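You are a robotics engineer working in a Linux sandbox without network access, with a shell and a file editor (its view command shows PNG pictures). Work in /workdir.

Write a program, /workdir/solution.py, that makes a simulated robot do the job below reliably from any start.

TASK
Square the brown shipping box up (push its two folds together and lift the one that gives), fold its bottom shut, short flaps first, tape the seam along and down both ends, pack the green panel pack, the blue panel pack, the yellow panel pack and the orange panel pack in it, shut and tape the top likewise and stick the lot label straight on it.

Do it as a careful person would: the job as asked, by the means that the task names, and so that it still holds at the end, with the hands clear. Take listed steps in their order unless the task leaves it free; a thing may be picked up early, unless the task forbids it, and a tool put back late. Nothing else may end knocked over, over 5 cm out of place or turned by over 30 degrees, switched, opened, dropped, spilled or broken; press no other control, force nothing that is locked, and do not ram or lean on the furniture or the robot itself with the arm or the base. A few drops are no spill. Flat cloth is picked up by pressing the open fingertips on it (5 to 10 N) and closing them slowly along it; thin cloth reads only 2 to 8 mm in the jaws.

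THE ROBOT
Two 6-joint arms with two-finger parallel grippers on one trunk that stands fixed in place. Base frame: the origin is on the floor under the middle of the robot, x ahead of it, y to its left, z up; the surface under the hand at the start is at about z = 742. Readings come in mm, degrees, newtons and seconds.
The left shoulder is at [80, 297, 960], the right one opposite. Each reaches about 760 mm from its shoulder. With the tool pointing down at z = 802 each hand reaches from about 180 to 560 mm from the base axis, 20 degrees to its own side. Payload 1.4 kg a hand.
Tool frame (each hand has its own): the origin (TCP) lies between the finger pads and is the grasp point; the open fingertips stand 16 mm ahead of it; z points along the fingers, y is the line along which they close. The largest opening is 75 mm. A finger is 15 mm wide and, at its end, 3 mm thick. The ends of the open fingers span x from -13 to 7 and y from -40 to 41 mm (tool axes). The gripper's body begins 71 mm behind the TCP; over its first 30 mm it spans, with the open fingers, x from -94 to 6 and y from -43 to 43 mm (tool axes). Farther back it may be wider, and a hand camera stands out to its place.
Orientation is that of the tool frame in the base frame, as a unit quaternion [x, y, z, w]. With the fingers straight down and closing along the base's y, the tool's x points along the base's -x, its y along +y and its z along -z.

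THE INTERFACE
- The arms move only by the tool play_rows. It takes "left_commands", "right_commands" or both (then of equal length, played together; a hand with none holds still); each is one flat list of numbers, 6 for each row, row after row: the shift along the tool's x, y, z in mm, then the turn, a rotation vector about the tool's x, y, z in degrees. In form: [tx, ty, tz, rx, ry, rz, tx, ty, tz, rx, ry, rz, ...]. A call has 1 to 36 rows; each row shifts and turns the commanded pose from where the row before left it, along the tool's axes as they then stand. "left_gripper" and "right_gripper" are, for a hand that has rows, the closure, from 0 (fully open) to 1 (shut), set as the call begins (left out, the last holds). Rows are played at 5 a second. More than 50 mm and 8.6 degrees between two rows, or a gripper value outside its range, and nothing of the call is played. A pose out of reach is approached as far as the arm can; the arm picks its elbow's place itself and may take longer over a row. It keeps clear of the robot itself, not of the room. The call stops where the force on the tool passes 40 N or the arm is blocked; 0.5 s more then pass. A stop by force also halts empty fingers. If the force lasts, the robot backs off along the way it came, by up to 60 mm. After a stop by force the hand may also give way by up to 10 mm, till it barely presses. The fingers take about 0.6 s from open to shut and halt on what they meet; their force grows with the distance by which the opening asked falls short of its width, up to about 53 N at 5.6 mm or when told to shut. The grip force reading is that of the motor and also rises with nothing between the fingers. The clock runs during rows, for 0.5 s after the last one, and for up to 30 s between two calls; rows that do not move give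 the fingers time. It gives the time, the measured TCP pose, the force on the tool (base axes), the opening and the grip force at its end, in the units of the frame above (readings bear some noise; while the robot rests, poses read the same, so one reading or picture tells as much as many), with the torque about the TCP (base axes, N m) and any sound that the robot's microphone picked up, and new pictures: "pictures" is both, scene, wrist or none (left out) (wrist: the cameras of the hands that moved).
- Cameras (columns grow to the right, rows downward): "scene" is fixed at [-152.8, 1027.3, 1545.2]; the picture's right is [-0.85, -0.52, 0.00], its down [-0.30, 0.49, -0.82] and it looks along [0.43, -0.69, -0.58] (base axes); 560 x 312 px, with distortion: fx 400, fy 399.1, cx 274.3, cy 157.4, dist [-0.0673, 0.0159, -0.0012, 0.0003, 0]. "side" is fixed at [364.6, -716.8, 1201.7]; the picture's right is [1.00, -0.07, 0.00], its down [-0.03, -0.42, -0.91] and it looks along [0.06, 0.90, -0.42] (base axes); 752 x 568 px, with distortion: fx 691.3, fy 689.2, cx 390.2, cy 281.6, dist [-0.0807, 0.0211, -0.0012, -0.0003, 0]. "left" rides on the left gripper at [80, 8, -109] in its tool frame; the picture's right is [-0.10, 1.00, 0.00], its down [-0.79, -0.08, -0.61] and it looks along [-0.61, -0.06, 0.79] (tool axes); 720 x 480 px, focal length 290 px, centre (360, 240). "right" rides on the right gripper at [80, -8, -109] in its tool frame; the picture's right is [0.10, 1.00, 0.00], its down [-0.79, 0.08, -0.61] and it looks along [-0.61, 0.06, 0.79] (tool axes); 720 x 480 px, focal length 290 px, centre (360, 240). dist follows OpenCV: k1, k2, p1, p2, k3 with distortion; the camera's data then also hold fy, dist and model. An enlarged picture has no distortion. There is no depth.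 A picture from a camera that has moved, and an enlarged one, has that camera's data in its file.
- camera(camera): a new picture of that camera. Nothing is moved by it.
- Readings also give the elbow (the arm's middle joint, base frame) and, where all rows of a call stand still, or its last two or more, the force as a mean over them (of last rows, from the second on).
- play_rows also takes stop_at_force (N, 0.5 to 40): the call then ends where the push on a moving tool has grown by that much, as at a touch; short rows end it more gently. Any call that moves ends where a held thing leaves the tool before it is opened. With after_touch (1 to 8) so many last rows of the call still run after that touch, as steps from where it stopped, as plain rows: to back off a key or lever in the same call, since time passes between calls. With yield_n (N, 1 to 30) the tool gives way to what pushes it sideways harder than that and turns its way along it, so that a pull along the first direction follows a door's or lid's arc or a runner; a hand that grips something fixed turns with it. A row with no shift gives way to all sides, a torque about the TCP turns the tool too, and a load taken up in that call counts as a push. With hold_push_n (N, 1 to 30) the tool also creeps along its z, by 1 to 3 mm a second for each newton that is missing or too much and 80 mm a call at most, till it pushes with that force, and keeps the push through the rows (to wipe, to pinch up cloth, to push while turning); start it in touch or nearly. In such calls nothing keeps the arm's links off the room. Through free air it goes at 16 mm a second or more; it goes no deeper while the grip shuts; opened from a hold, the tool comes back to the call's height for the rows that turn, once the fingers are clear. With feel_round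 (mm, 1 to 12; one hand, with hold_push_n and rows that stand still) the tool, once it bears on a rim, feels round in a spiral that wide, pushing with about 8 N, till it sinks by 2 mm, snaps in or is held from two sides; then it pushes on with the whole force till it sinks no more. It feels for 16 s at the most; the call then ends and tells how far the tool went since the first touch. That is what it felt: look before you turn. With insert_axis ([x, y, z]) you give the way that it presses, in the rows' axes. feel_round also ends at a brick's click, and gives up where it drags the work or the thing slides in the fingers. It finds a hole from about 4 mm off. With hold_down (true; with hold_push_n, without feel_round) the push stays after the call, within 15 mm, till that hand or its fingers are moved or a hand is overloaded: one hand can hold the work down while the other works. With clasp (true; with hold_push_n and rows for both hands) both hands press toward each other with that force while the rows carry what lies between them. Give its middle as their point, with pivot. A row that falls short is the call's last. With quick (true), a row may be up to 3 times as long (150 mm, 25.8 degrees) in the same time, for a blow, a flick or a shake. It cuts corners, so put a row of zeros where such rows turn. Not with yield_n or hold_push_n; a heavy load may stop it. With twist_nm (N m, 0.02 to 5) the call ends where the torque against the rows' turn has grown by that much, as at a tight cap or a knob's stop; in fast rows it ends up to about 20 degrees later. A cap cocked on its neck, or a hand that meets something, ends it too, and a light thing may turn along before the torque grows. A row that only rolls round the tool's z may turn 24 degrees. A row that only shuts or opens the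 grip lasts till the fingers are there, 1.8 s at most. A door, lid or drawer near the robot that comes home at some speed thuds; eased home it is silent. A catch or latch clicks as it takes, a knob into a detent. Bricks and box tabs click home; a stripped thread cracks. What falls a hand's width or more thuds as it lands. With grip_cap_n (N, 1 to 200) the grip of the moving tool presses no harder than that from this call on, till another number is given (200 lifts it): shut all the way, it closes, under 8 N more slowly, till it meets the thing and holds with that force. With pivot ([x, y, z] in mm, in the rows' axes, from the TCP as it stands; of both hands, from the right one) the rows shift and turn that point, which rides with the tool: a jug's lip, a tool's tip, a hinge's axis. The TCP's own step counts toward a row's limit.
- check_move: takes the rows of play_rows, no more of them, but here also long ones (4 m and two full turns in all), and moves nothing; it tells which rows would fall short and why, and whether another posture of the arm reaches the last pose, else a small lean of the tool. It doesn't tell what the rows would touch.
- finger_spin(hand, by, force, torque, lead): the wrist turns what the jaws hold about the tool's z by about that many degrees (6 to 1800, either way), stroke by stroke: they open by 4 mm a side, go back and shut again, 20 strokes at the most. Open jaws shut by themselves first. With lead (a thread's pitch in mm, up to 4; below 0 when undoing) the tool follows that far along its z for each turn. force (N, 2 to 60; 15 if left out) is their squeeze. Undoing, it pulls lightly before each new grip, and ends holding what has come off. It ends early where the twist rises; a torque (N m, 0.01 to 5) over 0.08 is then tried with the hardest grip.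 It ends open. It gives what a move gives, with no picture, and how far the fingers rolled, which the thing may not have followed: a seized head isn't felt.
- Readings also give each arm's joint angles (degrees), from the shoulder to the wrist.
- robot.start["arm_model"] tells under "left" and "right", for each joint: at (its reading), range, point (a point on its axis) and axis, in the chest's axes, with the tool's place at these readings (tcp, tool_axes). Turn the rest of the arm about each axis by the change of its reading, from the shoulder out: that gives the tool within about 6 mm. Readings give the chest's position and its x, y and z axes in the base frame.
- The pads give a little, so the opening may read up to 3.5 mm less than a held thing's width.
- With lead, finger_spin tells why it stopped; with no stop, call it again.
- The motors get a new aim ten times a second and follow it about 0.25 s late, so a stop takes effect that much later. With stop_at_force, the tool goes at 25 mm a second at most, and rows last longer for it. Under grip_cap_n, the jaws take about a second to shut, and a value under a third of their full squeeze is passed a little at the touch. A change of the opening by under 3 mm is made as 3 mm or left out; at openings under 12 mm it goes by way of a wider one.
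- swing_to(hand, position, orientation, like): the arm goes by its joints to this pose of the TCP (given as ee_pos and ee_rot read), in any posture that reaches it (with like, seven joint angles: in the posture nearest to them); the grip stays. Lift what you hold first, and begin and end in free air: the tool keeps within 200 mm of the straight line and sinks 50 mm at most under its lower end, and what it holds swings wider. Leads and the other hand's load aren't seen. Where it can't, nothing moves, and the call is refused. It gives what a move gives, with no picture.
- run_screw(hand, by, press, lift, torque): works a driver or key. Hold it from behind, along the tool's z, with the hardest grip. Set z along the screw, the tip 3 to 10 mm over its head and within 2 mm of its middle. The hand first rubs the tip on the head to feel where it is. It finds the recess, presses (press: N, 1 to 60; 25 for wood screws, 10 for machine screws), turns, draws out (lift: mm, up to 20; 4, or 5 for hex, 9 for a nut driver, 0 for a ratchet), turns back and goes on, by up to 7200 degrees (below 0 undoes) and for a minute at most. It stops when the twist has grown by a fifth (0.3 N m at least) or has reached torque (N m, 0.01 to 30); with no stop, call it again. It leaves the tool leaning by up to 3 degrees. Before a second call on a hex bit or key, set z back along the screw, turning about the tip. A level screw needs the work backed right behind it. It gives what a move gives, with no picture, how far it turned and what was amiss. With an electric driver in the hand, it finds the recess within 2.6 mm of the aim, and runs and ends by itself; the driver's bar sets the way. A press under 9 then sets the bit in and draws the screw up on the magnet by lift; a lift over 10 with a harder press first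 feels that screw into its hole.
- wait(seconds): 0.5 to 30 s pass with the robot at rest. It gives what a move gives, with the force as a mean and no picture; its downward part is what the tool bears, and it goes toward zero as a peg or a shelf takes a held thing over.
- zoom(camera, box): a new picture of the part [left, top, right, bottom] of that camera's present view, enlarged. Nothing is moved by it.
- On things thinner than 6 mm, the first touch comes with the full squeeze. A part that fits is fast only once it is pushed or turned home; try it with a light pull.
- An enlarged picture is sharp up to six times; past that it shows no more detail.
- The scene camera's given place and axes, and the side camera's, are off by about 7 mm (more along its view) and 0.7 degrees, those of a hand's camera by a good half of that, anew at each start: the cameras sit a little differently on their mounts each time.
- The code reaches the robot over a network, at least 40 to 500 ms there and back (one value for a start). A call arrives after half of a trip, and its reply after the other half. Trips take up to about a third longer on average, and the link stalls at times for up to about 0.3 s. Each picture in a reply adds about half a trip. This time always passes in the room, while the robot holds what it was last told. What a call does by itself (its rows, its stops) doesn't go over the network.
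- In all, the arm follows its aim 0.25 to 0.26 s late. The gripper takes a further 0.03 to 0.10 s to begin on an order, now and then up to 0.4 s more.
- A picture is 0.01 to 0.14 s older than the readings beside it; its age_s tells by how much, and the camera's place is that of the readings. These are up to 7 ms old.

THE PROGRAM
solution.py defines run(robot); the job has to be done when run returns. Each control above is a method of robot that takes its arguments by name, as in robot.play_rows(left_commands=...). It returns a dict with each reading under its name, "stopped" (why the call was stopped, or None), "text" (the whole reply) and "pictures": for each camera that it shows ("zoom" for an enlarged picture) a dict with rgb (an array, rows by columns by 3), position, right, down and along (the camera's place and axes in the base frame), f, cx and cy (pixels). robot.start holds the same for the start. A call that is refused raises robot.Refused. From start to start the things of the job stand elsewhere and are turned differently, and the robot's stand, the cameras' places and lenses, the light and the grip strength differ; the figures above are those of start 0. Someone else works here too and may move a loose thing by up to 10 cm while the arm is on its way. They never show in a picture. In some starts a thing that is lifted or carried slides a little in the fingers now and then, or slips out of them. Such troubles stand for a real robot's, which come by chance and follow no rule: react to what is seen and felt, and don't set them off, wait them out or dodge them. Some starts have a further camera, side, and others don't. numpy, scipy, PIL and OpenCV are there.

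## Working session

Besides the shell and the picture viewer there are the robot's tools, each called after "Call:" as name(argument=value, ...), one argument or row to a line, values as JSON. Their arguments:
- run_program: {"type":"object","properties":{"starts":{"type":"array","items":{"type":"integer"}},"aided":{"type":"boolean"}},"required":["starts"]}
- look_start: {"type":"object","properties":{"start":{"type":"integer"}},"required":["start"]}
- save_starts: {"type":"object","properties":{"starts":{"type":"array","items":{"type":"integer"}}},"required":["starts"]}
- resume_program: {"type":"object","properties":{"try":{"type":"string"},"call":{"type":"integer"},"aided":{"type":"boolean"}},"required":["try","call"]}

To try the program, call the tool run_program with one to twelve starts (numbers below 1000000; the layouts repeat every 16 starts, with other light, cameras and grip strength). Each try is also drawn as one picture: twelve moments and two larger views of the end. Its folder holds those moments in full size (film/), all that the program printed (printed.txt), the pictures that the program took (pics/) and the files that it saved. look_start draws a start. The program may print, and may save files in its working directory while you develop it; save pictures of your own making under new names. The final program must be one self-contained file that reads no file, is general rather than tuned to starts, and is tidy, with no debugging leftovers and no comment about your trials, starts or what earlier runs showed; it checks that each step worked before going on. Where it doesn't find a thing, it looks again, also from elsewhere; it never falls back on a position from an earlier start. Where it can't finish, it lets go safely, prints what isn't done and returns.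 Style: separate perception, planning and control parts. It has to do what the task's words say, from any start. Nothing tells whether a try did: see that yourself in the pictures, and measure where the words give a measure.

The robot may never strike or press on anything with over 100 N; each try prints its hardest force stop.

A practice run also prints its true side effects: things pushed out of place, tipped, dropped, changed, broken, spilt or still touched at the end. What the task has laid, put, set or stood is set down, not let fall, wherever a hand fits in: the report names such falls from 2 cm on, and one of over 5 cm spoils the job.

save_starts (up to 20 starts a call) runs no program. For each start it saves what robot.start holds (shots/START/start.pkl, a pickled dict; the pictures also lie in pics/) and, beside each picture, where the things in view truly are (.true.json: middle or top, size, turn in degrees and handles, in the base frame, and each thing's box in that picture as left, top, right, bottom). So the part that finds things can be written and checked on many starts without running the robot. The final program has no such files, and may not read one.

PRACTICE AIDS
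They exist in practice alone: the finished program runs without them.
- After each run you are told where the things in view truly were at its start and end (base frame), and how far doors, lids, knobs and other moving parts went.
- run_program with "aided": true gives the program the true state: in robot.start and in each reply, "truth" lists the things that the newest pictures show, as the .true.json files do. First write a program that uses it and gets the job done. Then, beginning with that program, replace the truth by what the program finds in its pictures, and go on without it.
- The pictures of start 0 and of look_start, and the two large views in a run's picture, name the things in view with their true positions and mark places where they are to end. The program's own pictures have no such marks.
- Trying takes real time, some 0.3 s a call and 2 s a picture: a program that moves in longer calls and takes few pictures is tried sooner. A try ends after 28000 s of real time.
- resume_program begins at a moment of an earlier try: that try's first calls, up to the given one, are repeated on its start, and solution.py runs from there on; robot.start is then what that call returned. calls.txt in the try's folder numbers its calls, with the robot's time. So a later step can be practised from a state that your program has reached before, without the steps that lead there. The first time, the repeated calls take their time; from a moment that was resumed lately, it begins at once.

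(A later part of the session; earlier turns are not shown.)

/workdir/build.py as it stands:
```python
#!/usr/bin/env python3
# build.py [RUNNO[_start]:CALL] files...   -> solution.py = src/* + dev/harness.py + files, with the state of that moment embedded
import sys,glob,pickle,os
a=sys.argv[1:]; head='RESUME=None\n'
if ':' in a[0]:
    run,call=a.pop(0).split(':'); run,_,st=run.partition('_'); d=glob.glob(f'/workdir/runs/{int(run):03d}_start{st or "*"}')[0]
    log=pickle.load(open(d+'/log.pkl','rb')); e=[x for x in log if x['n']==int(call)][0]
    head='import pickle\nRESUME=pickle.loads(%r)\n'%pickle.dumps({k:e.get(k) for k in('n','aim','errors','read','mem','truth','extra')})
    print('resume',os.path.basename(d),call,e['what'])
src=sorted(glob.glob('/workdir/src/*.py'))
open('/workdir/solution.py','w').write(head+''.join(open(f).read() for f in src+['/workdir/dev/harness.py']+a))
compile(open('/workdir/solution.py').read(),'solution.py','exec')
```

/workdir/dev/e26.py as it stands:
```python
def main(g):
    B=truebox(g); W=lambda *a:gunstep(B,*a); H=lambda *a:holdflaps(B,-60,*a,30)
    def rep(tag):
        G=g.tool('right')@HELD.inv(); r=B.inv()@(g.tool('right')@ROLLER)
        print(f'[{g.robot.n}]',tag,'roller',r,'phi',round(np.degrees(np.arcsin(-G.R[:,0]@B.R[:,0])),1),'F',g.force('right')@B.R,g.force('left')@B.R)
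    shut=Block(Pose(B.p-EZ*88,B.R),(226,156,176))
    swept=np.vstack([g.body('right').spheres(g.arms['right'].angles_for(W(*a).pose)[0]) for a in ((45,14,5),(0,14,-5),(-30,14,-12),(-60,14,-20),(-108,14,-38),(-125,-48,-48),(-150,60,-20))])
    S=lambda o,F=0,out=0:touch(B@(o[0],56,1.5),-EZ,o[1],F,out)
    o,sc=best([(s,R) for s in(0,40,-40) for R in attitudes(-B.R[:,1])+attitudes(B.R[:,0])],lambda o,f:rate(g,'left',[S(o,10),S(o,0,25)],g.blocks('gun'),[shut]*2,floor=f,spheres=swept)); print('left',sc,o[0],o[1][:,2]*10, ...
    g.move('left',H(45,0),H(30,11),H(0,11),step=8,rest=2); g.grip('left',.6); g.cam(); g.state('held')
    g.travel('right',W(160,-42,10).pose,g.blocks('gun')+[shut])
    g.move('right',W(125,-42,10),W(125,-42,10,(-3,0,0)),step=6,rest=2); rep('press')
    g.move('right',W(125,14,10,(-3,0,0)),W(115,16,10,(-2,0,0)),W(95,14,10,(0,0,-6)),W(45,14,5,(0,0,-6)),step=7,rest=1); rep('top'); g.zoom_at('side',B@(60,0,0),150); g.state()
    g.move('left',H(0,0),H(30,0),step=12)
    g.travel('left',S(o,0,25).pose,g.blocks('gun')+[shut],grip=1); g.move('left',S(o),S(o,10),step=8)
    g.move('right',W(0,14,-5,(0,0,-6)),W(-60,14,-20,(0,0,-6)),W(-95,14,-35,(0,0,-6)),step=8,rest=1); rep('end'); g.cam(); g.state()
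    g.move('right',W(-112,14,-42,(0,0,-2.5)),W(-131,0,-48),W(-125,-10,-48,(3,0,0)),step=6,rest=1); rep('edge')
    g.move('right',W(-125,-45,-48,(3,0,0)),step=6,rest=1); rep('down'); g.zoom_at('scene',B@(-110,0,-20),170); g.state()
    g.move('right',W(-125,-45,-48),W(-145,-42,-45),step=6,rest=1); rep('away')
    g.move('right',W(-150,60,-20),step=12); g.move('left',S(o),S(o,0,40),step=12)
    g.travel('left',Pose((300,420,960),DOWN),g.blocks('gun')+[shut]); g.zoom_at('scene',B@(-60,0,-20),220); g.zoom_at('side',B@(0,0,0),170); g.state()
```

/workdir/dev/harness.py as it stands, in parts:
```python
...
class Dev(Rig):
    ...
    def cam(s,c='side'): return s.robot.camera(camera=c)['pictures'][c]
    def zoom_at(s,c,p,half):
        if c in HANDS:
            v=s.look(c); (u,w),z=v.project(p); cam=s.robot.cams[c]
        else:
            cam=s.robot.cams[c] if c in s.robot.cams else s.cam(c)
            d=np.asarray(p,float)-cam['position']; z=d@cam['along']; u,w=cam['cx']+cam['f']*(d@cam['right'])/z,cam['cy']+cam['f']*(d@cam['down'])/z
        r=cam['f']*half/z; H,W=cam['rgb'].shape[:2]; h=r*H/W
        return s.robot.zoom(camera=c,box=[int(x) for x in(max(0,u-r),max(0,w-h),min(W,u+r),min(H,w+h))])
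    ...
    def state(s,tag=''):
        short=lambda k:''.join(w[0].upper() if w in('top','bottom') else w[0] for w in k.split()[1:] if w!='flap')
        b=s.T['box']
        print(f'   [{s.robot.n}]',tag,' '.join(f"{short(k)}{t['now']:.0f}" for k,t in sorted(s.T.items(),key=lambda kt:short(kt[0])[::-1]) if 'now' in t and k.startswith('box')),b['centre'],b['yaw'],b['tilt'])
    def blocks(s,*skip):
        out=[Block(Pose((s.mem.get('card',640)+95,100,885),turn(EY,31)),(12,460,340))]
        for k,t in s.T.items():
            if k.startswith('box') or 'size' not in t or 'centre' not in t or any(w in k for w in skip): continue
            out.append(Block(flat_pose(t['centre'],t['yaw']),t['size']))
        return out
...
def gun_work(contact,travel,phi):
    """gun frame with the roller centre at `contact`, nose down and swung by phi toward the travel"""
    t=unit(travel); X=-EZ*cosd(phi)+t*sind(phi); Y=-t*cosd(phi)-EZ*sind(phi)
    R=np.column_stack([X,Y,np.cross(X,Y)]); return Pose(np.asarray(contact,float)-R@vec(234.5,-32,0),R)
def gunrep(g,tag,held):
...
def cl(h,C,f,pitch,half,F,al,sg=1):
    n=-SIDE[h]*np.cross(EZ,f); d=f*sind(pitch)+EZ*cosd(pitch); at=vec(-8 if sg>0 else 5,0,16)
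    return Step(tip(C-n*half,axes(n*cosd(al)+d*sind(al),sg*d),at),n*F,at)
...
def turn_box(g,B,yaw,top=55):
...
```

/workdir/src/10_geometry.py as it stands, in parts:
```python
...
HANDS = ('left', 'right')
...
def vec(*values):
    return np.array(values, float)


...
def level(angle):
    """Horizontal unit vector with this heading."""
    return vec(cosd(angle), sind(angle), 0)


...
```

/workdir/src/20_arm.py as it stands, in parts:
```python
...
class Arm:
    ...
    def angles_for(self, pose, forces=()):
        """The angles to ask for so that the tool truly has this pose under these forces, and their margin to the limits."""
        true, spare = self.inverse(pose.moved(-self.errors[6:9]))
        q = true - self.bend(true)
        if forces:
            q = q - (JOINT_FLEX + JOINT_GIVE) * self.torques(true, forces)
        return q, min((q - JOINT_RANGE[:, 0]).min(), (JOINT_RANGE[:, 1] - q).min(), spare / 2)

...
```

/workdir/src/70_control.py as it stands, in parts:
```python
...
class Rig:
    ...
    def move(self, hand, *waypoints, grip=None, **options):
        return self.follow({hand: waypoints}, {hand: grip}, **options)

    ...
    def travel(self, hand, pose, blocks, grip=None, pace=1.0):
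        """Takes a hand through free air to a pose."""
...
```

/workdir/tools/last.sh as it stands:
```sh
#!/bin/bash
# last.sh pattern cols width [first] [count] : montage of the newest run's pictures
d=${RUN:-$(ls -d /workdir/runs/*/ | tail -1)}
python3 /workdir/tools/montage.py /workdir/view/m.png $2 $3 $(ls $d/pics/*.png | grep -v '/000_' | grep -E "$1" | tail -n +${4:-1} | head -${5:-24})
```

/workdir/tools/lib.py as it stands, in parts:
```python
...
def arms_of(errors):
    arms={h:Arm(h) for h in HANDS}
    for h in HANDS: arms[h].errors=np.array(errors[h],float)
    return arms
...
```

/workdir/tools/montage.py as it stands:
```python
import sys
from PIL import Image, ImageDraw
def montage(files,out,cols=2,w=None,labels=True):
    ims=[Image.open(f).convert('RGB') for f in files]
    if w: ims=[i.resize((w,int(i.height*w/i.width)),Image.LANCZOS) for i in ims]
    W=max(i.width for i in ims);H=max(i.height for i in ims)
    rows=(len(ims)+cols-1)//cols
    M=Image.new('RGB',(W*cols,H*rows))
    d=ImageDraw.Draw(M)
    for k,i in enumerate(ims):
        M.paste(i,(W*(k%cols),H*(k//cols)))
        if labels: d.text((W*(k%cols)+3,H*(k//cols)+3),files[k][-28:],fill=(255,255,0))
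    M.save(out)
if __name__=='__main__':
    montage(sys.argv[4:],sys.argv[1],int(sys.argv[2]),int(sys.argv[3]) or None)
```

Call:
resume_program(
  try="043_start0",
  call=99,
  aided=true,
)

```text
start 0: the program ran to its end; ended at 258 s after 23 calls; force stops 0; side effects: lot gun is still touched; picture: runs/045_start0/film.png
truly, at the start (base frame, mm): brown shipping box middle [430.0, 105.0, 744.0], turned -94.0 degrees; green panel pack middle [298.0, 418.0, 760.0], turned -43.0 degrees; brown shipping box inside top [385.0, 108.0, 820.0], turned -94.0 degrees; blue panel pack middle [335.0, 299.0, 760.0], turned 27.0 degrees; yellow panel pack middle [322.0, -218.0, 761.0], turned -16.0 degrees; orange panel pack middle [494.0, -202.0, 760.0], turned 10.0 degrees; lot label middle [397.0, 425.0, 815.0], turned -84.0 degrees; brown shipping box back bottom flap middle [330.0, -38.0, 753.0], turned to 0.0 degrees (shut 90.0, open 0.0); brown shipping box right bottom flap middle [331.0, -73.0, 746.0], turned to -0.0 degrees (shut 90.0, open 0.0); brown shipping box back wall middle [418.0, -45.0, 753.0], turned to 178.0 degrees (shut 90.0, open 0.0); brown shipping box right wall middle [415.0, -80.0, 746.0], turned to 2.0 degrees (shut 90.0, open 0.0); brown shipping box front bottom flap middle [341.0, 112.0, 744.0], turned to 0.0 degrees (shut 90.0, open 0.0); brown shipping box left bottom flap middle [348.0, 147.0, 750.0], turned to 0.0 degrees (shut 90.0, open 0.0); brown shipping box left wall middle [433.0, 140.0, 750.0], turned to 2.0 degrees (shut 90.0, open 0.0); brown shipping box back top flap middle [507.0, -52.0, 753.0], turned to 0.0 degrees (shut 90.0, open 0.0); label feeder middle [434.0, 429.0, 777.0], turned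 -84.0 degrees
truly, at the end (base frame, mm): brown shipping box middle [363.0, -48.0, 868.0], turned -30.0 degrees; green panel pack middle [298.0, 418.0, 760.0], turned -43.0 degrees; brown shipping box inside top [402.0, 18.0, 913.0], turned -30.0 degrees; blue panel pack middle [335.0, 299.0, 760.0], turned 27.0 degrees; yellow panel pack middle [322.0, -218.0, 761.0], turned -16.0 degrees; orange panel pack middle [494.0, -202.0, 760.0], turned 10.0 degrees; lot label middle [397.0, 425.0, 815.0], turned -84.0 degrees; red tape gun middle [262.0, 98.0, 1130.0], turned -27.0 degrees; label feeder middle [434.0, 429.0, 777.0], turned -84.0 degrees; brown shipping box left bottom flap middle [339.0, 56.0, 915.0], turned to 90.0 degrees (shut 90.0, open 0.0); brown shipping box left wall middle [306.0, 75.0, 868.0], turned to 89.9 degrees (shut 90.0, open 0.0); brown shipping box front bottom flap middle [382.0, -15.0, 919.0], turned to 90.3 degrees (shut 90.0, open 0.0); brown shipping box back bottom flap middle [422.0, 51.0, 919.0], turned to 90.3 degrees (shut 90.0, open 0.0); brown shipping box back wall middle [441.0, 84.0, 868.0], turned to 90.1 degrees (shut 90.0, open 0.0); brown shipping box right bottom flap middle [466.0, -19.0, 915.0], turned to 90.0 degrees (shut 90.0, open 0.0); brown shipping box left top flap middle [306.0, 75.0, 784.0], turned to -0.0 degrees (shut 90.0, open 0.0)
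truly, parts that move: brown shipping box back bottom flap turns from 90 (shut) to 0 (open) degrees: 0 at the start, 0 to 90.3 on the way, 90.3 at the end; brown shipping box right bottom flap turns from 90 (shut) to 0 (open) degrees: -0 at the start, -0 to 90 on the way, 90 at the end; brown shipping box back wall turns from 90 (shut) to 0 (open) degrees: 178 at the start, 90.1 to 178 on the way, 90.1 at the end; brown shipping box right wall turns from 90 (shut) to 0 (open) degrees: 2 at the start, 2 to 89.9 on the way, 89.9 at the end; brown shipping box front bottom flap turns from 90 (shut) to 0 (open) degrees: 0 at the start, 0 to 90.3 on the way, 90.3 at the end; brown shipping box left bottom flap turns from 90 (shut) to 0 (open) degrees: 0 at the start, 0 to 90 on the way, 90 at the end; brown shipping box left wall turns from 90 (shut) to 0 (open) degrees: 2 at the start, 2 to 89.9 on the way, 89.9 at the end; brown shipping box back top flap turns from 90 (shut) to 0 (open) degrees: 0 at the start, 0 to 3.5 on the way, 2.1 at the end
left 20.64092913757041 40 [ 0.1 -8.1 -5.9] [-9.5  1.8 -2.6]
   [103] held bB90 fB90 lB90 rB90 bT4 fT0 lT-0 rT0 bw90 lw90 rw90 [364.0, -46.0, 868.0] -31.0 90
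[105] press roller [126.4   1.5 -42.5] phi 9.1 F [ 2.9 -0.4 -3.9] [-1.5 -0.  14.9]
  SOUND 106 heard: rip, rip
[106] top roller [48.7 -1.2  9.1] phi 4.1 F [1.9 0.7 1.6] [-1.  -0.6 12.9]
   [107]  bB90 fB90 lB90 rB90 bT3 fT-0 lT-0 rT0 bw90 lw90 rw90 [364.0, -46.0, 868.0] -30.0 90
  SOUND 111 heard: rip, rip, rip, rip, rip
[111] end roller [-95.4  -2.3  11.2] phi -35.3 F [ 0.1 -0.3  1.5] [ 0.6 -0.7 10. ]
   [112]  bB90 fB90 lB90 rB90 bT3 fT-0 lT-0 rT0 bw90 lw90 rw90 [364.0, -47.0, 868.0] -30.0 90
  SOUND 113 heard: rip
[113] edge roller [-117.1   -2.8   -0.4] phi -49.7 F [-1.3 -0.6 -4.8] [-0.5  0.1  9.4]
[114] down roller [-117.7   -2.1  -37.7] phi -49.7 F [-0.7  0.  -3.2] [-0.7 -0.5  9.3]
   [116]  bB90 fB90 lB90 rB90 bT3 fT-0 lT-0 rT0 bw90 lw90 rw90 [364.0, -47.0, 868.0] -30.0 90
[117] away roller [-145.9    2.8  -42.6] phi -45.6 F [ 1.4 -1.7 -4.3] [-1.  -0.1  9.7]
   [122]  bB90 fB90 lB90 rB90 bT2 fT-0 lT-0 rT0 bw90 lw90 rw90 [363.0, -48.0, 868.0] -30.0 90
```

```bash
cd /workdir && tools/last.sh 'zoom' 2 640
```

```text
(no output)
```

View /workdir/view/m.png

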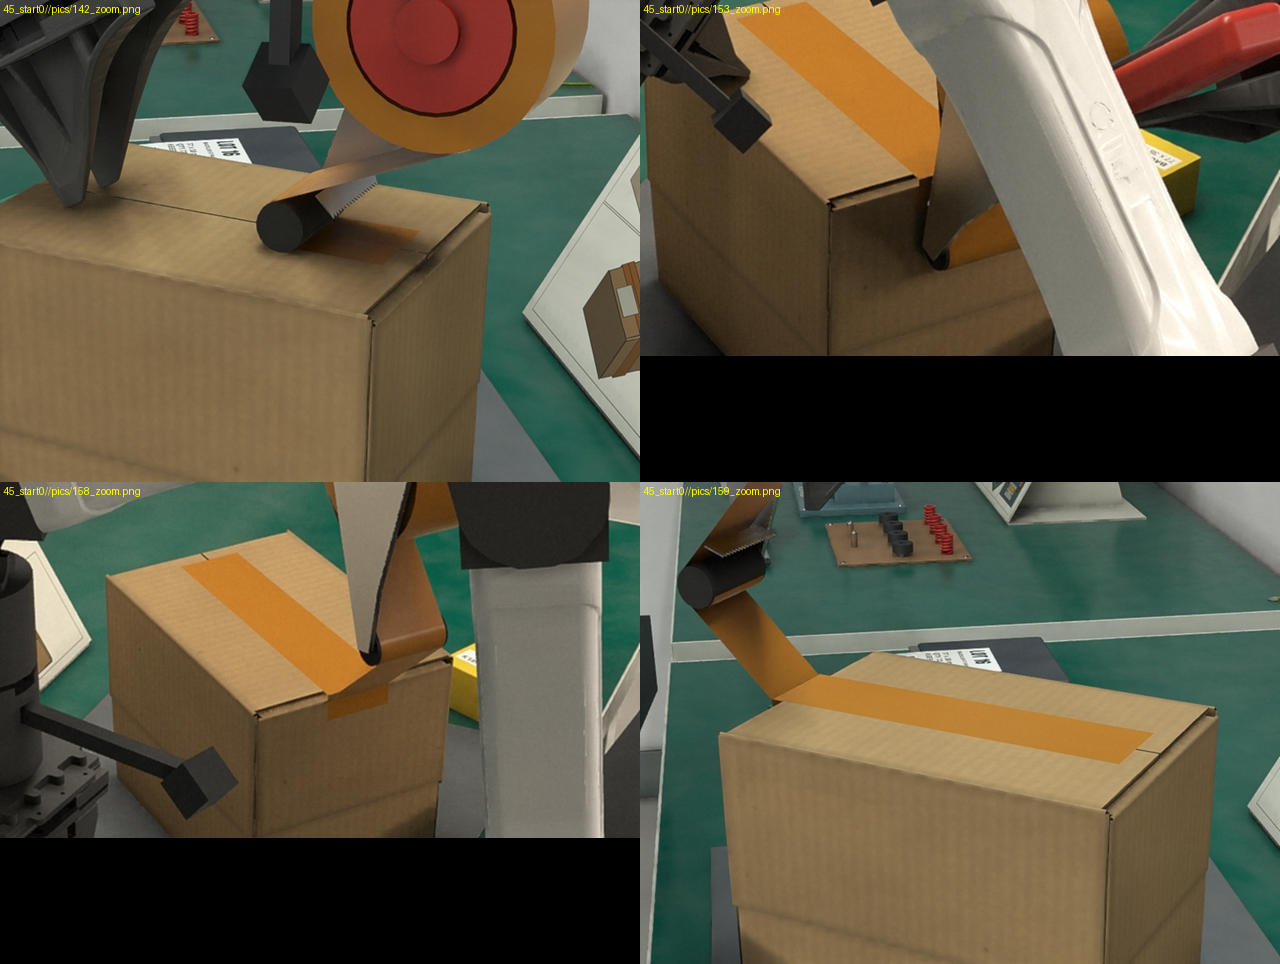

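```bash
cd /workdir && sed -i 's/vec(234.5,-32,0)/vec(231,-32,0)/g' dev/harness.py && python3 - <<'E'
s=open('dev/e26.py').read()
a=s.index("    g.travel('right',W(160"); b=s.index("    g.move('left',H(0,0)")
s=s[:a]+"""    g.travel('right',W(160,-55,10).pose,g.blocks('gun')+[shut])
    g.move('right',W(125,-55,10),W(125,-55,10,(-5.5,0,0)),step=8,rest=2); rep('press')
    g.move('right',W(125,-12,10,(-5.5,0,0)),W(125,-12,10),step=8); rep('up')
    g.move('right',W(126,10,10),W(118,17,10),W(102,14,10),W(102,14,10,(0,0,-6.5)),step=8,rest=1); rep('corner')
    g.move('right',W(45,14,5,(0,0,-6.5)),step=8,rest=1); rep('top'); g.zoom_at('side',B@(60,0,0),150); g.state()
"""+s[b:]
a=s.index("    g.move('right',W(0,14"); b=s.index("    g.move('right',W(-150,60")
s=s[:a]+"""    g.move('right',W(0,14,-5,(0,0,-6.5)),W(-60,14,-20,(0,0,-6.5)),W(-101,14,-38,(0,0,-6.5)),W(-101,14,-38),step=8); rep('end'); g.cam(); g.state()
    g.move('right',W(-118,16,-44),W(-128,6,-48),W(-125,-12,-48),W(-125,-12,-48,(5.5,0,0)),step=8,rest=1); rep('edge')
    g.move('right',W(-125,-55,-48,(5.5,0,0)),step=8,rest=1); rep('down'); g.zoom_at('scene',B@(-110,0,-20),170); g.state()
    for phi in (-40,-34,-28,-22):
        g.move('right',W(-125,-55,phi,(4,0,0)),step=8,rest=1); rep('cut')
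        if 'snap' in g.reading['text']: break
    g.move('right',W(-125,-55,phi),W(-150,-50,-35),step=8,rest=1); rep('away')
"""+s[b:]
open('dev/e26.py','w').write(s)
E
./build.py 43:99 dev/e26.py; tools/dry.py 128 | grep -E 'UNR|EXC|dry|^left'
```

```text
resume 043_start0 99 camera
left 20.036111762777665 40 [ 0.1 -8.1 -5.9] [-9.5  1.8 -2.6]
dry time 268
```

Call:
resume_program(
  try="043_start0",
  call=99,
  aided=true,
)

```text
start 0: the program ran to its end; ended at 265 s after 27 calls; force stops 0; side effects: lot gun is still touched; picture: runs/046_start0/film.png
truly, at the start (base frame, mm): brown shipping box middle [430.0, 105.0, 744.0], turned -94.0 degrees; green panel pack middle [298.0, 418.0, 760.0], turned -43.0 degrees; brown shipping box inside top [385.0, 108.0, 820.0], turned -94.0 degrees; blue panel pack middle [335.0, 299.0, 760.0], turned 27.0 degrees; yellow panel pack middle [322.0, -218.0, 761.0], turned -16.0 degrees; orange panel pack middle [494.0, -202.0, 760.0], turned 10.0 degrees; lot label middle [397.0, 425.0, 815.0], turned -84.0 degrees; brown shipping box back bottom flap middle [330.0, -38.0, 753.0], turned to 0.0 degrees (shut 90.0, open 0.0); brown shipping box right bottom flap middle [331.0, -73.0, 746.0], turned to -0.0 degrees (shut 90.0, open 0.0); brown shipping box back wall middle [418.0, -45.0, 753.0], turned to 178.0 degrees (shut 90.0, open 0.0); brown shipping box right wall middle [415.0, -80.0, 746.0], turned to 2.0 degrees (shut 90.0, open 0.0); brown shipping box front bottom flap middle [341.0, 112.0, 744.0], turned to 0.0 degrees (shut 90.0, open 0.0); brown shipping box left bottom flap middle [348.0, 147.0, 750.0], turned to 0.0 degrees (shut 90.0, open 0.0); brown shipping box left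 wall middle [433.0, 140.0, 750.0], turned to 2.0 degrees (shut 90.0, open 0.0); brown shipping box back top flap middle [507.0, -52.0, 753.0], turned to 0.0 degrees (shut 90.0, open 0.0); label feeder middle [434.0, 429.0, 777.0], turned -84.0 degrees
truly, at the end (base frame, mm): brown shipping box middle [368.0, -52.0, 868.0], turned -29.0 degrees; green panel pack middle [298.0, 418.0, 760.0], turned -43.0 degrees; brown shipping box inside top [405.0, 15.0, 913.0], turned -29.0 degrees; blue panel pack middle [335.0, 299.0, 760.0], turned 27.0 degrees; yellow panel pack middle [322.0, -218.0, 761.0], turned -16.0 degrees; orange panel pack middle [494.0, -202.0, 760.0], turned 10.0 degrees; lot label middle [397.0, 425.0, 815.0], turned -84.0 degrees; red tape gun middle [264.0, 97.0, 1127.0], turned -27.0 degrees; label feeder middle [434.0, 429.0, 777.0], turned -84.0 degrees; brown shipping box left bottom flap middle [341.0, 51.0, 915.0], turned to 90.0 degrees (shut 90.0, open 0.0); brown shipping box left wall middle [307.0, 69.0, 868.0], turned to 89.8 degrees (shut 90.0, open 0.0); brown shipping box back bottom flap middle [424.0, 49.0, 919.0], turned to 90.3 degrees (shut 90.0, open 0.0); brown shipping box front bottom flap middle [387.0, -18.0, 919.0], turned to 90.3 degrees (shut 90.0, open 0.0); brown shipping box back wall middle [442.0, 83.0, 868.0], turned to 90.2 degrees (shut 90.0, open 0.0); brown shipping box right bottom flap middle [470.0, -20.0, 915.0], turned to 90.0 degrees (shut 90.0, open 0.0); brown shipping box left top flap middle [307.0, 69.0, 784.0], turned to -0.0 degrees (shut 90.0, open 0.0)
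truly, parts that move: brown shipping box back bottom flap turns from 90 (shut) to 0 (open) degrees: 0 at the start, 0 to 90.3 on the way, 90.3 at the end; brown shipping box right bottom flap turns from 90 (shut) to 0 (open) degrees: -0 at the start, -0 to 90 on the way, 90 at the end; brown shipping box back wall turns from 90 (shut) to 0 (open) degrees: 178 at the start, 90.1 to 178 on the way, 90.2 at the end; brown shipping box right wall turns from 90 (shut) to 0 (open) degrees: 2 at the start, 2 to 89.8 on the way, 89.8 at the end; brown shipping box front bottom flap turns from 90 (shut) to 0 (open) degrees: 0 at the start, 0 to 90.3 on the way, 90.3 at the end; brown shipping box left bottom flap turns from 90 (shut) to 0 (open) degrees: 0 at the start, 0 to 90 on the way, 90 at the end; brown shipping box left wall turns from 90 (shut) to 0 (open) degrees: 2 at the start, 2 to 89.9 on the way, 89.8 at the end; brown shipping box back top flap turns from 90 (shut) to 0 (open) degrees: 0 at the start, 0 to 3 on the way, 1.9 at the end
left 20.036111762777665 40 [ 0.1 -8.1 -5.9] [-9.5  1.8 -2.6]
   [103] held bB90 fB90 lB90 rB90 bT3 fT0 lT-0 rT0 bw90 lw90 rw90 [363.0, -47.0, 868.0] -30.0 90
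[105] press roller [126.1   0.8 -55. ] phi 9.2 F [ 5.8 -0.  -4.2] [-1.5 -0.2 14.9]
  SOUND 106 heard: rip
[106] up roller [126.9  -1.1 -14.8] phi 9.3 F [ 0.1  0.3 -4.3] [-1.3 -0.7 13.2]
  SOUND 107 heard: rip
[107] corner roller [101.3  -0.3  12.4] phi 9.4 F [0.6 0.3 0.5] [-0.7 -0.2 12.8]
  SOUND 108 heard: rip, rip
[108] top roller [49.4  1.2 12.9] phi 4.0 F [1.  0.5 2.7] [-0.7 -1.4 12.6]
   [109]  bB90 fB90 lB90 rB90 bT3 fT-1 lT-0 rT0 bw90 lw90 rw90 [363.0, -48.0, 868.0] -30.0 90
  SOUND 113 heard: rip, rip, rip, rip, rip
[114] end roller [-99.8   1.2  15.8] phi -38.9 F [ 0.8 -1.5 -5.5] [-1.2 -0.5  9.3]
   [115]  bB90 fB90 lB90 rB90 bT2 fT-1 lT-0 rT0 bw90 lw90 rw90 [362.0, -48.0, 868.0] -30.0 90
  SOUND 116 heard: rip
[116] edge roller [-116.2   -2.4   -7.4] phi -49.8 F [-3.4 -0.8 -3.8] [ 1.6 -0.9  6.8]
  SOUND 117 heard: rip
[117] down roller [-115.8   -2.5  -49.7] phi -49.8 F [-3.  -0.4 -1.8] [ 0.1 -0.5  8.6]
   [119]  bB90 fB90 lB90 rB90 bT2 fT-1 lT-0 rT0 bw90 lw90 rw90 [368.0, -52.0, 868.0] -29.0 90
  SOUND 120 heard: snap
[120] cut roller [-115.6   -0.5  -52.5] phi -42.3 F [-2.6  0.2 -4. ] [-0.  -0.7  8.2]
[121] away roller [-149.7    1.9  -52.4] phi -35.6 F [ 0.8  1.5 -4.3] [ 0.5 -0.3  9.2]
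   [126]  bB90 fB90 lB90 rB90 bT2 fT-1 lT-0 rT0 bw90 lw90 rw90 [368.0, -52.0, 868.0] -29.0 90
```

```bash
cd /workdir && tools/last.sh 'zoom' 2 640
```

```text
(no output)
```

View /workdir/view/m.png

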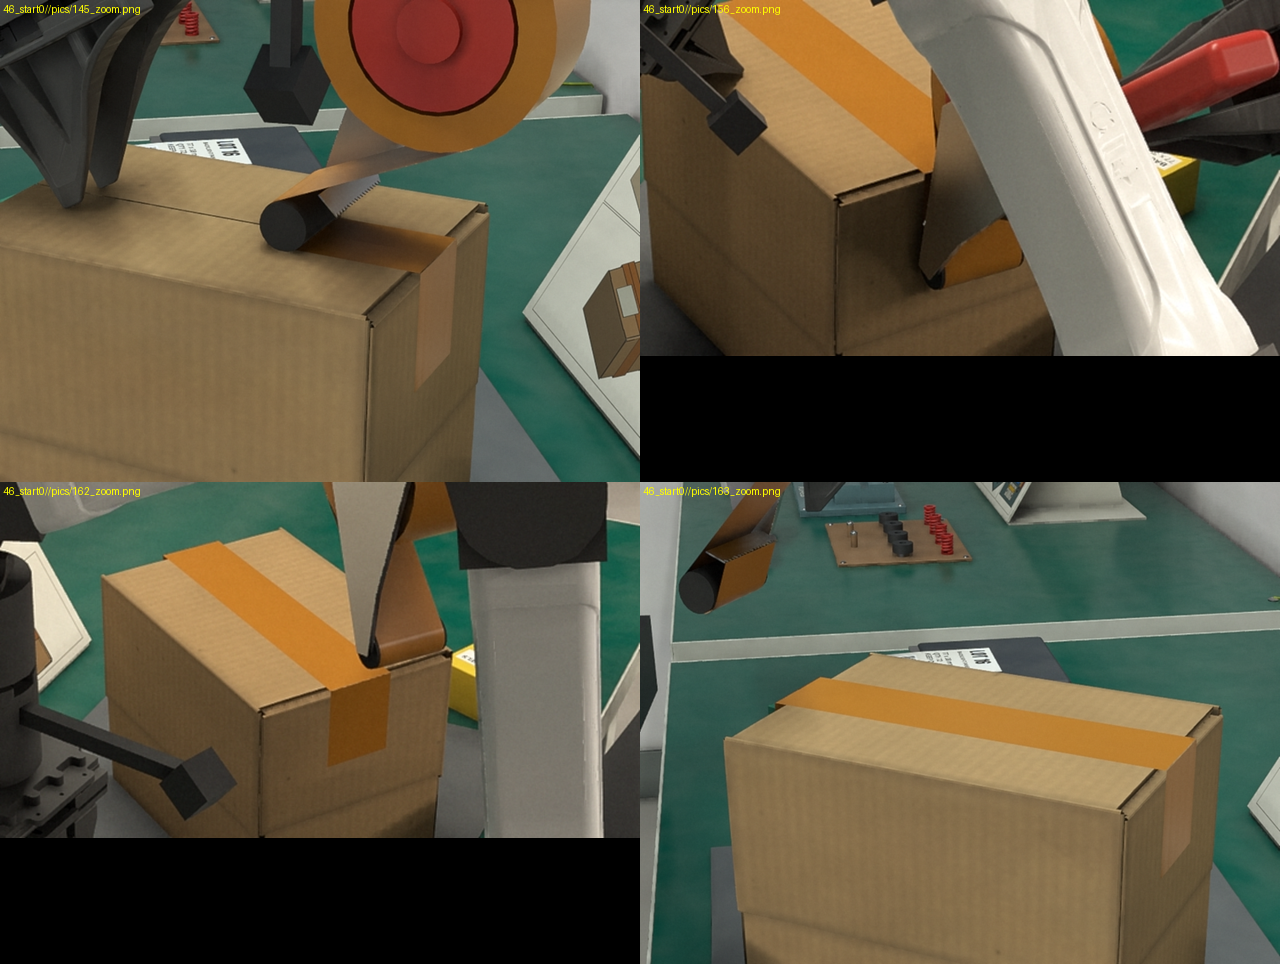

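```bash
cd /workdir
cat dev/e16.py; cut -c1-200 runs/033_start0/printed.txt
```

```text
def main(g):
    B=g.flat(); u,v=B.R[:,0],B.R[:,1]; C=B.p+EZ*77
    tube=Block(flat_pose(C,heading(u)),(245,255,158))
    for h in HANDS: g.travel(h,cl(h,C+EZ*30,v,140,140,0,35).pose,g.blocks()+[tube],grip=0)
    C=C+EZ*18
    g.follow(both(lambda h:[cl(h,C,v,140,x,F,35) for x,F in((125,0),(113,0),(113,3))]),step=5)
    C=vec(C[0],0,C[2]); v=level(0)
    g.follow(both(lambda h:[cl(h,C,v,140,113,3,35)]),step=6,spin=2); g.cam(); g.state('aligned')
    g.follow(both(lambda h:[cl(h,C,v,140,118,0,35),cl(h,C,v,112,118,0,14),cl(h,C,v,112,113,0,14),cl(h,C,v,112,113,6,14)]),step=6,spin=4,rest=2); g.cam(); g.state('clasped'); g.show()
    def at(th,lift,half=113,F=6):
        c=vec(C[0]+(400-C[0])*th/90,0,742+125.5*sind(th)+78*cosd(th)+lift)+17*(EZ*cosd(th)+v*sind(th))
        return both(lambda h:cl(h,c,v,112+th,half,F,14))
    path=[at(0,15)]+[at(t,15) for t in range(5,91,5)]
    g.follow(both(lambda h:[p[h] for p in path[:10]]),step=12); g.cam(); g.state('45'); g.show()
    g.follow(both(lambda h:[p[h] for p in path[10:]]),step=12); g.cam(); g.state('90'); g.show()
    g.follow(both(lambda h:[at(90,0)[h]]),step=4); g.cam(); g.state('down'); g.show()
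    g.follow(both(lambda h:[at(90,0,113,0)[h],at(90,0,135,0)[h]]),step=6); g.cam(); g.state('free')
    print(g.T['box'],g.T.get('box inside'))
   [28] aligned bB0 fB0 lB-0 rB0 bT0 fT0 lT-0 rT0 bw93 lw87 rw87 [427.0, 6.0, 744.0] -88.0 0
  UNREACH right 16 19 [ 404.7 -119.9  851.4] [  4.4  45.2 147.7 -88.7  12.3 -83.3] -0.7
   [30] clasped bB0 fB0 lB-0 rB0 bT0 fT0 lT-0 rT0 bw91 lw89 rw89 [427.0, 2.0, 744.0] -87.0 0
[30] t=63.6  | l [426.2 129.1 836.3] lag[ 3.4  1.4 -0.7] F[-0.2  6.8  0.6] w75.0 | r [ 428.4 -129.5  834.6] lag[ 1.2 -1.   1. ] F[-0.1 -6.1  0.7] w74.8
   [32] 45 bB0 fB0 lB-0 rB0 bT0 fT0 lT-0 rT0 bw92 lw88 rw88 [357.0, 3.0, 841.0] -87.0 45
[32] t=66.7  | l [422.7 128.9 904.4] lag[3.8 1.6 4.9] F[ 0.4  8.  -1.5] w75.0 | r [ 426.  -129.9  902.6] lag[ 0.5 -0.5  6.7] F[-0.1 -7.  -2.7] w74.8
   [34] 90 bB0 fB0 lB-0 rB0 bT0 fT0 lT-0 rT0 bw93 lw87 rw87 [320.0, 3.0, 881.0] -88.0 90
[34] t=69.5  | l [412.5 128.1 878.4] lag[3.1 2.4 0.5] F[-0.1  5.7 -1.1] w75.0 | r [ 415.9 -130.5  874.9] lag[-0.3 -0.   4. ] F[-3.  -3.4 -1.5] w74.8
   [36] down bB0 fB0 lB-0 rB0 bT0 fT0 lT-0 rT0 bw92 lw88 rw88 [321.0, 2.0, 873.0] -89.0 90
[36] t=71.2  | l [413.  129.3 867.2] lag[ 2.6  1.2 -3.3] F[-2.6  4.6  1.2] w75.0 | r [ 416.7 -129.6  869.1] lag[-1.1 -0.8 -5.2] F[ 0.5 -5.   1.9] w74.8
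   [38] free bB0 fB0 lB-0 rB0 bT0 fT0 lT-0 rT0 bw92 lw88 rw88 [321.0, 2.0, 868.0] -88.0 90
{'name': 'brown shipping box', 'centre': [321.0, 2.0, 868.0], 'size': [220.0, 101.0, 4.0], 'yaw': -88.0, 'tilt': 90, 'foot_top_z': [818.0, 919.0]} {'name': 'brown shipping box inside', 'top': [397.0, 
```

```bash
cd /workdir && cat > /tmp/s2.py <<'E'
exec(open('/workdir/tools/lib.py').read())
arms=arms_of({h:np.zeros(15) for h in HANDS})
def marg(C,yaw,p,al):
    return min(arms[h].angles_for(s.pose,[(s.at,-s.push)])[1] for h in HANDS for s in [cl(h,C,level(yaw),p,113,6,al)])
for al in (14,17):
  print('al',al,'cells: best margin, p0, yaw-canon, yaw window (margin>0)')
  for x0 in (300,340,380,420,460,500):
    o=f'{x0}'
    for y0 in (-150,-75,0,50):
        can=np.degrees(np.arctan2(y0,x0-60)); res={}
        for dy in range(-12,13,2):
            m={p:marg(vec(x0,y0,845),can+dy,p,al) for p in range(90,241,10)}
            res[dy]=max((min(m[p] for p in range(p0,p0+91,10)),p0) for p0 in range(90,151,10))
        b=max(res,key=res.get); ok=[d for d in res if res[d][0]>0]
        o+=f' | {res[b][0]:4.0f} {res[b][1]:3d} {b:3d} [{min(ok,default=0):3d},{max(ok,default=0):3d}]'
    print(o)
E
python3 /tmp/s2.py
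```

```text
al 14 cells: best margin, p0, yaw-canon, yaw window (margin>0)
300 |  -47 150   2 [  0,  0] |    4 150   6 [  4,  6] |    6 140   0 [ -4,  4] |    5 140  -6 [ -8, -2]
340 |  -14 110   0 [  0,  0] |    6 140   4 [  2,  6] |    7 130   0 [ -4,  4] |    6 140  -2 [ -8,  0]
380 |   -5 120   4 [  0,  0] |    7 120   4 [  0,  8] |    7 130   0 [ -4,  4] |    7 130   0 [ -8,  2]
420 |    3 110   4 [  4,  4] |    7 120   2 [  0,  8] |    8 120   0 [ -4,  4] |    8 120   0 [ -8,  2]
460 |   -0 110   6 [  0,  0] |    7 120   2 [  0,  8] |    8 110   0 [ -4,  4] |    8 110  -2 [ -8,  0]
500 |    2 100   6 [  6,  6] |    7 110   2 [  2,  8] |    8 110   0 [ -2,  2] |    8 110  -2 [ -8,  0]
al 17 cells: best margin, p0, yaw-canon, yaw window (margin>0)
300 |  -40 150   6 [  0,  0] |    5 150   8 [  6, 10] |    8 150   0 [ -4,  4] |    6 140  -8 [-10, -2]
340 |  -11 120   2 [  0,  0] |    8 130   8 [  4, 10] |    9 130   0 [ -4,  4] |    8 130  -6 [ -8,  0]
380 |   -3 120   6 [  0,  0] |    9 120   4 [  2, 10] |    9 130   0 [ -4,  4] |    9 130  -2 [ -8,  0]
420 |    5 110   6 [  4,  6] |   10 120   2 [  0,  8] |   10 120   0 [ -6,  6] |   10 120  -2 [ -8,  2]
460 |    1 110   6 [  6,  6] |   10 110   4 [  2,  8] |   10 120   0 [ -4,  4] |   10 120  -2 [ -8,  0]
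500 |    2 100   8 [  6,  8] |   10 110   4 [  2,  8] |   11 110   0 [ -2,  2] |   11 110  -2 [ -8,  0]
```

```bash
cd /workdir && ls && wc -l src/* dev/*.py tools/*
```

```text
build.py
dev
pics
runs
shots
solution.py
src
start0
tools
view
   117 src/10_geometry.py
    98 src/20_arm.py
    51 src/30_view.py
   189 src/40_calibration.py
   113 src/60_clearance.py
   177 src/70_control.py
    23 dev/cal1.py
    15 dev/e1.py
    30 dev/e10.py
    19 dev/e11.py
    20 dev/e12.py
    16 dev/e13.py
    13 dev/e14.py
    23 dev/e15.py
    18 dev/e16.py
    12 dev/e17.py
    24 dev/e18.py
    17 dev/e19.py
    33 dev/e2.py
    14 dev/e20.py
    16 dev/e21.py
    14 dev/e22.py
    11 dev/e23.py
    11 dev/e24.py
     7 dev/e25.py
    26 dev/e26.py
    15 dev/e3.py
    21 dev/e4.py
    29 dev/e5.py
    18 dev/e6.py
    13 dev/e7.py
     8 dev/e8.py
    13 dev/e9.py
   193 dev/harness.py
   142 dev/lib0.py
    54 tools/anchor.py
    33 tools/dry.py
    37 tools/fitkin.py
    39 tools/fitkin2.py
    20 tools/kin.py
     4 tools/last.sh
    14 tools/layouts.py
    47 tools/lib.py
    15 tools/montage.py
    25 tools/ortho.py
    76 tools/sfm.py
  1923 total
```

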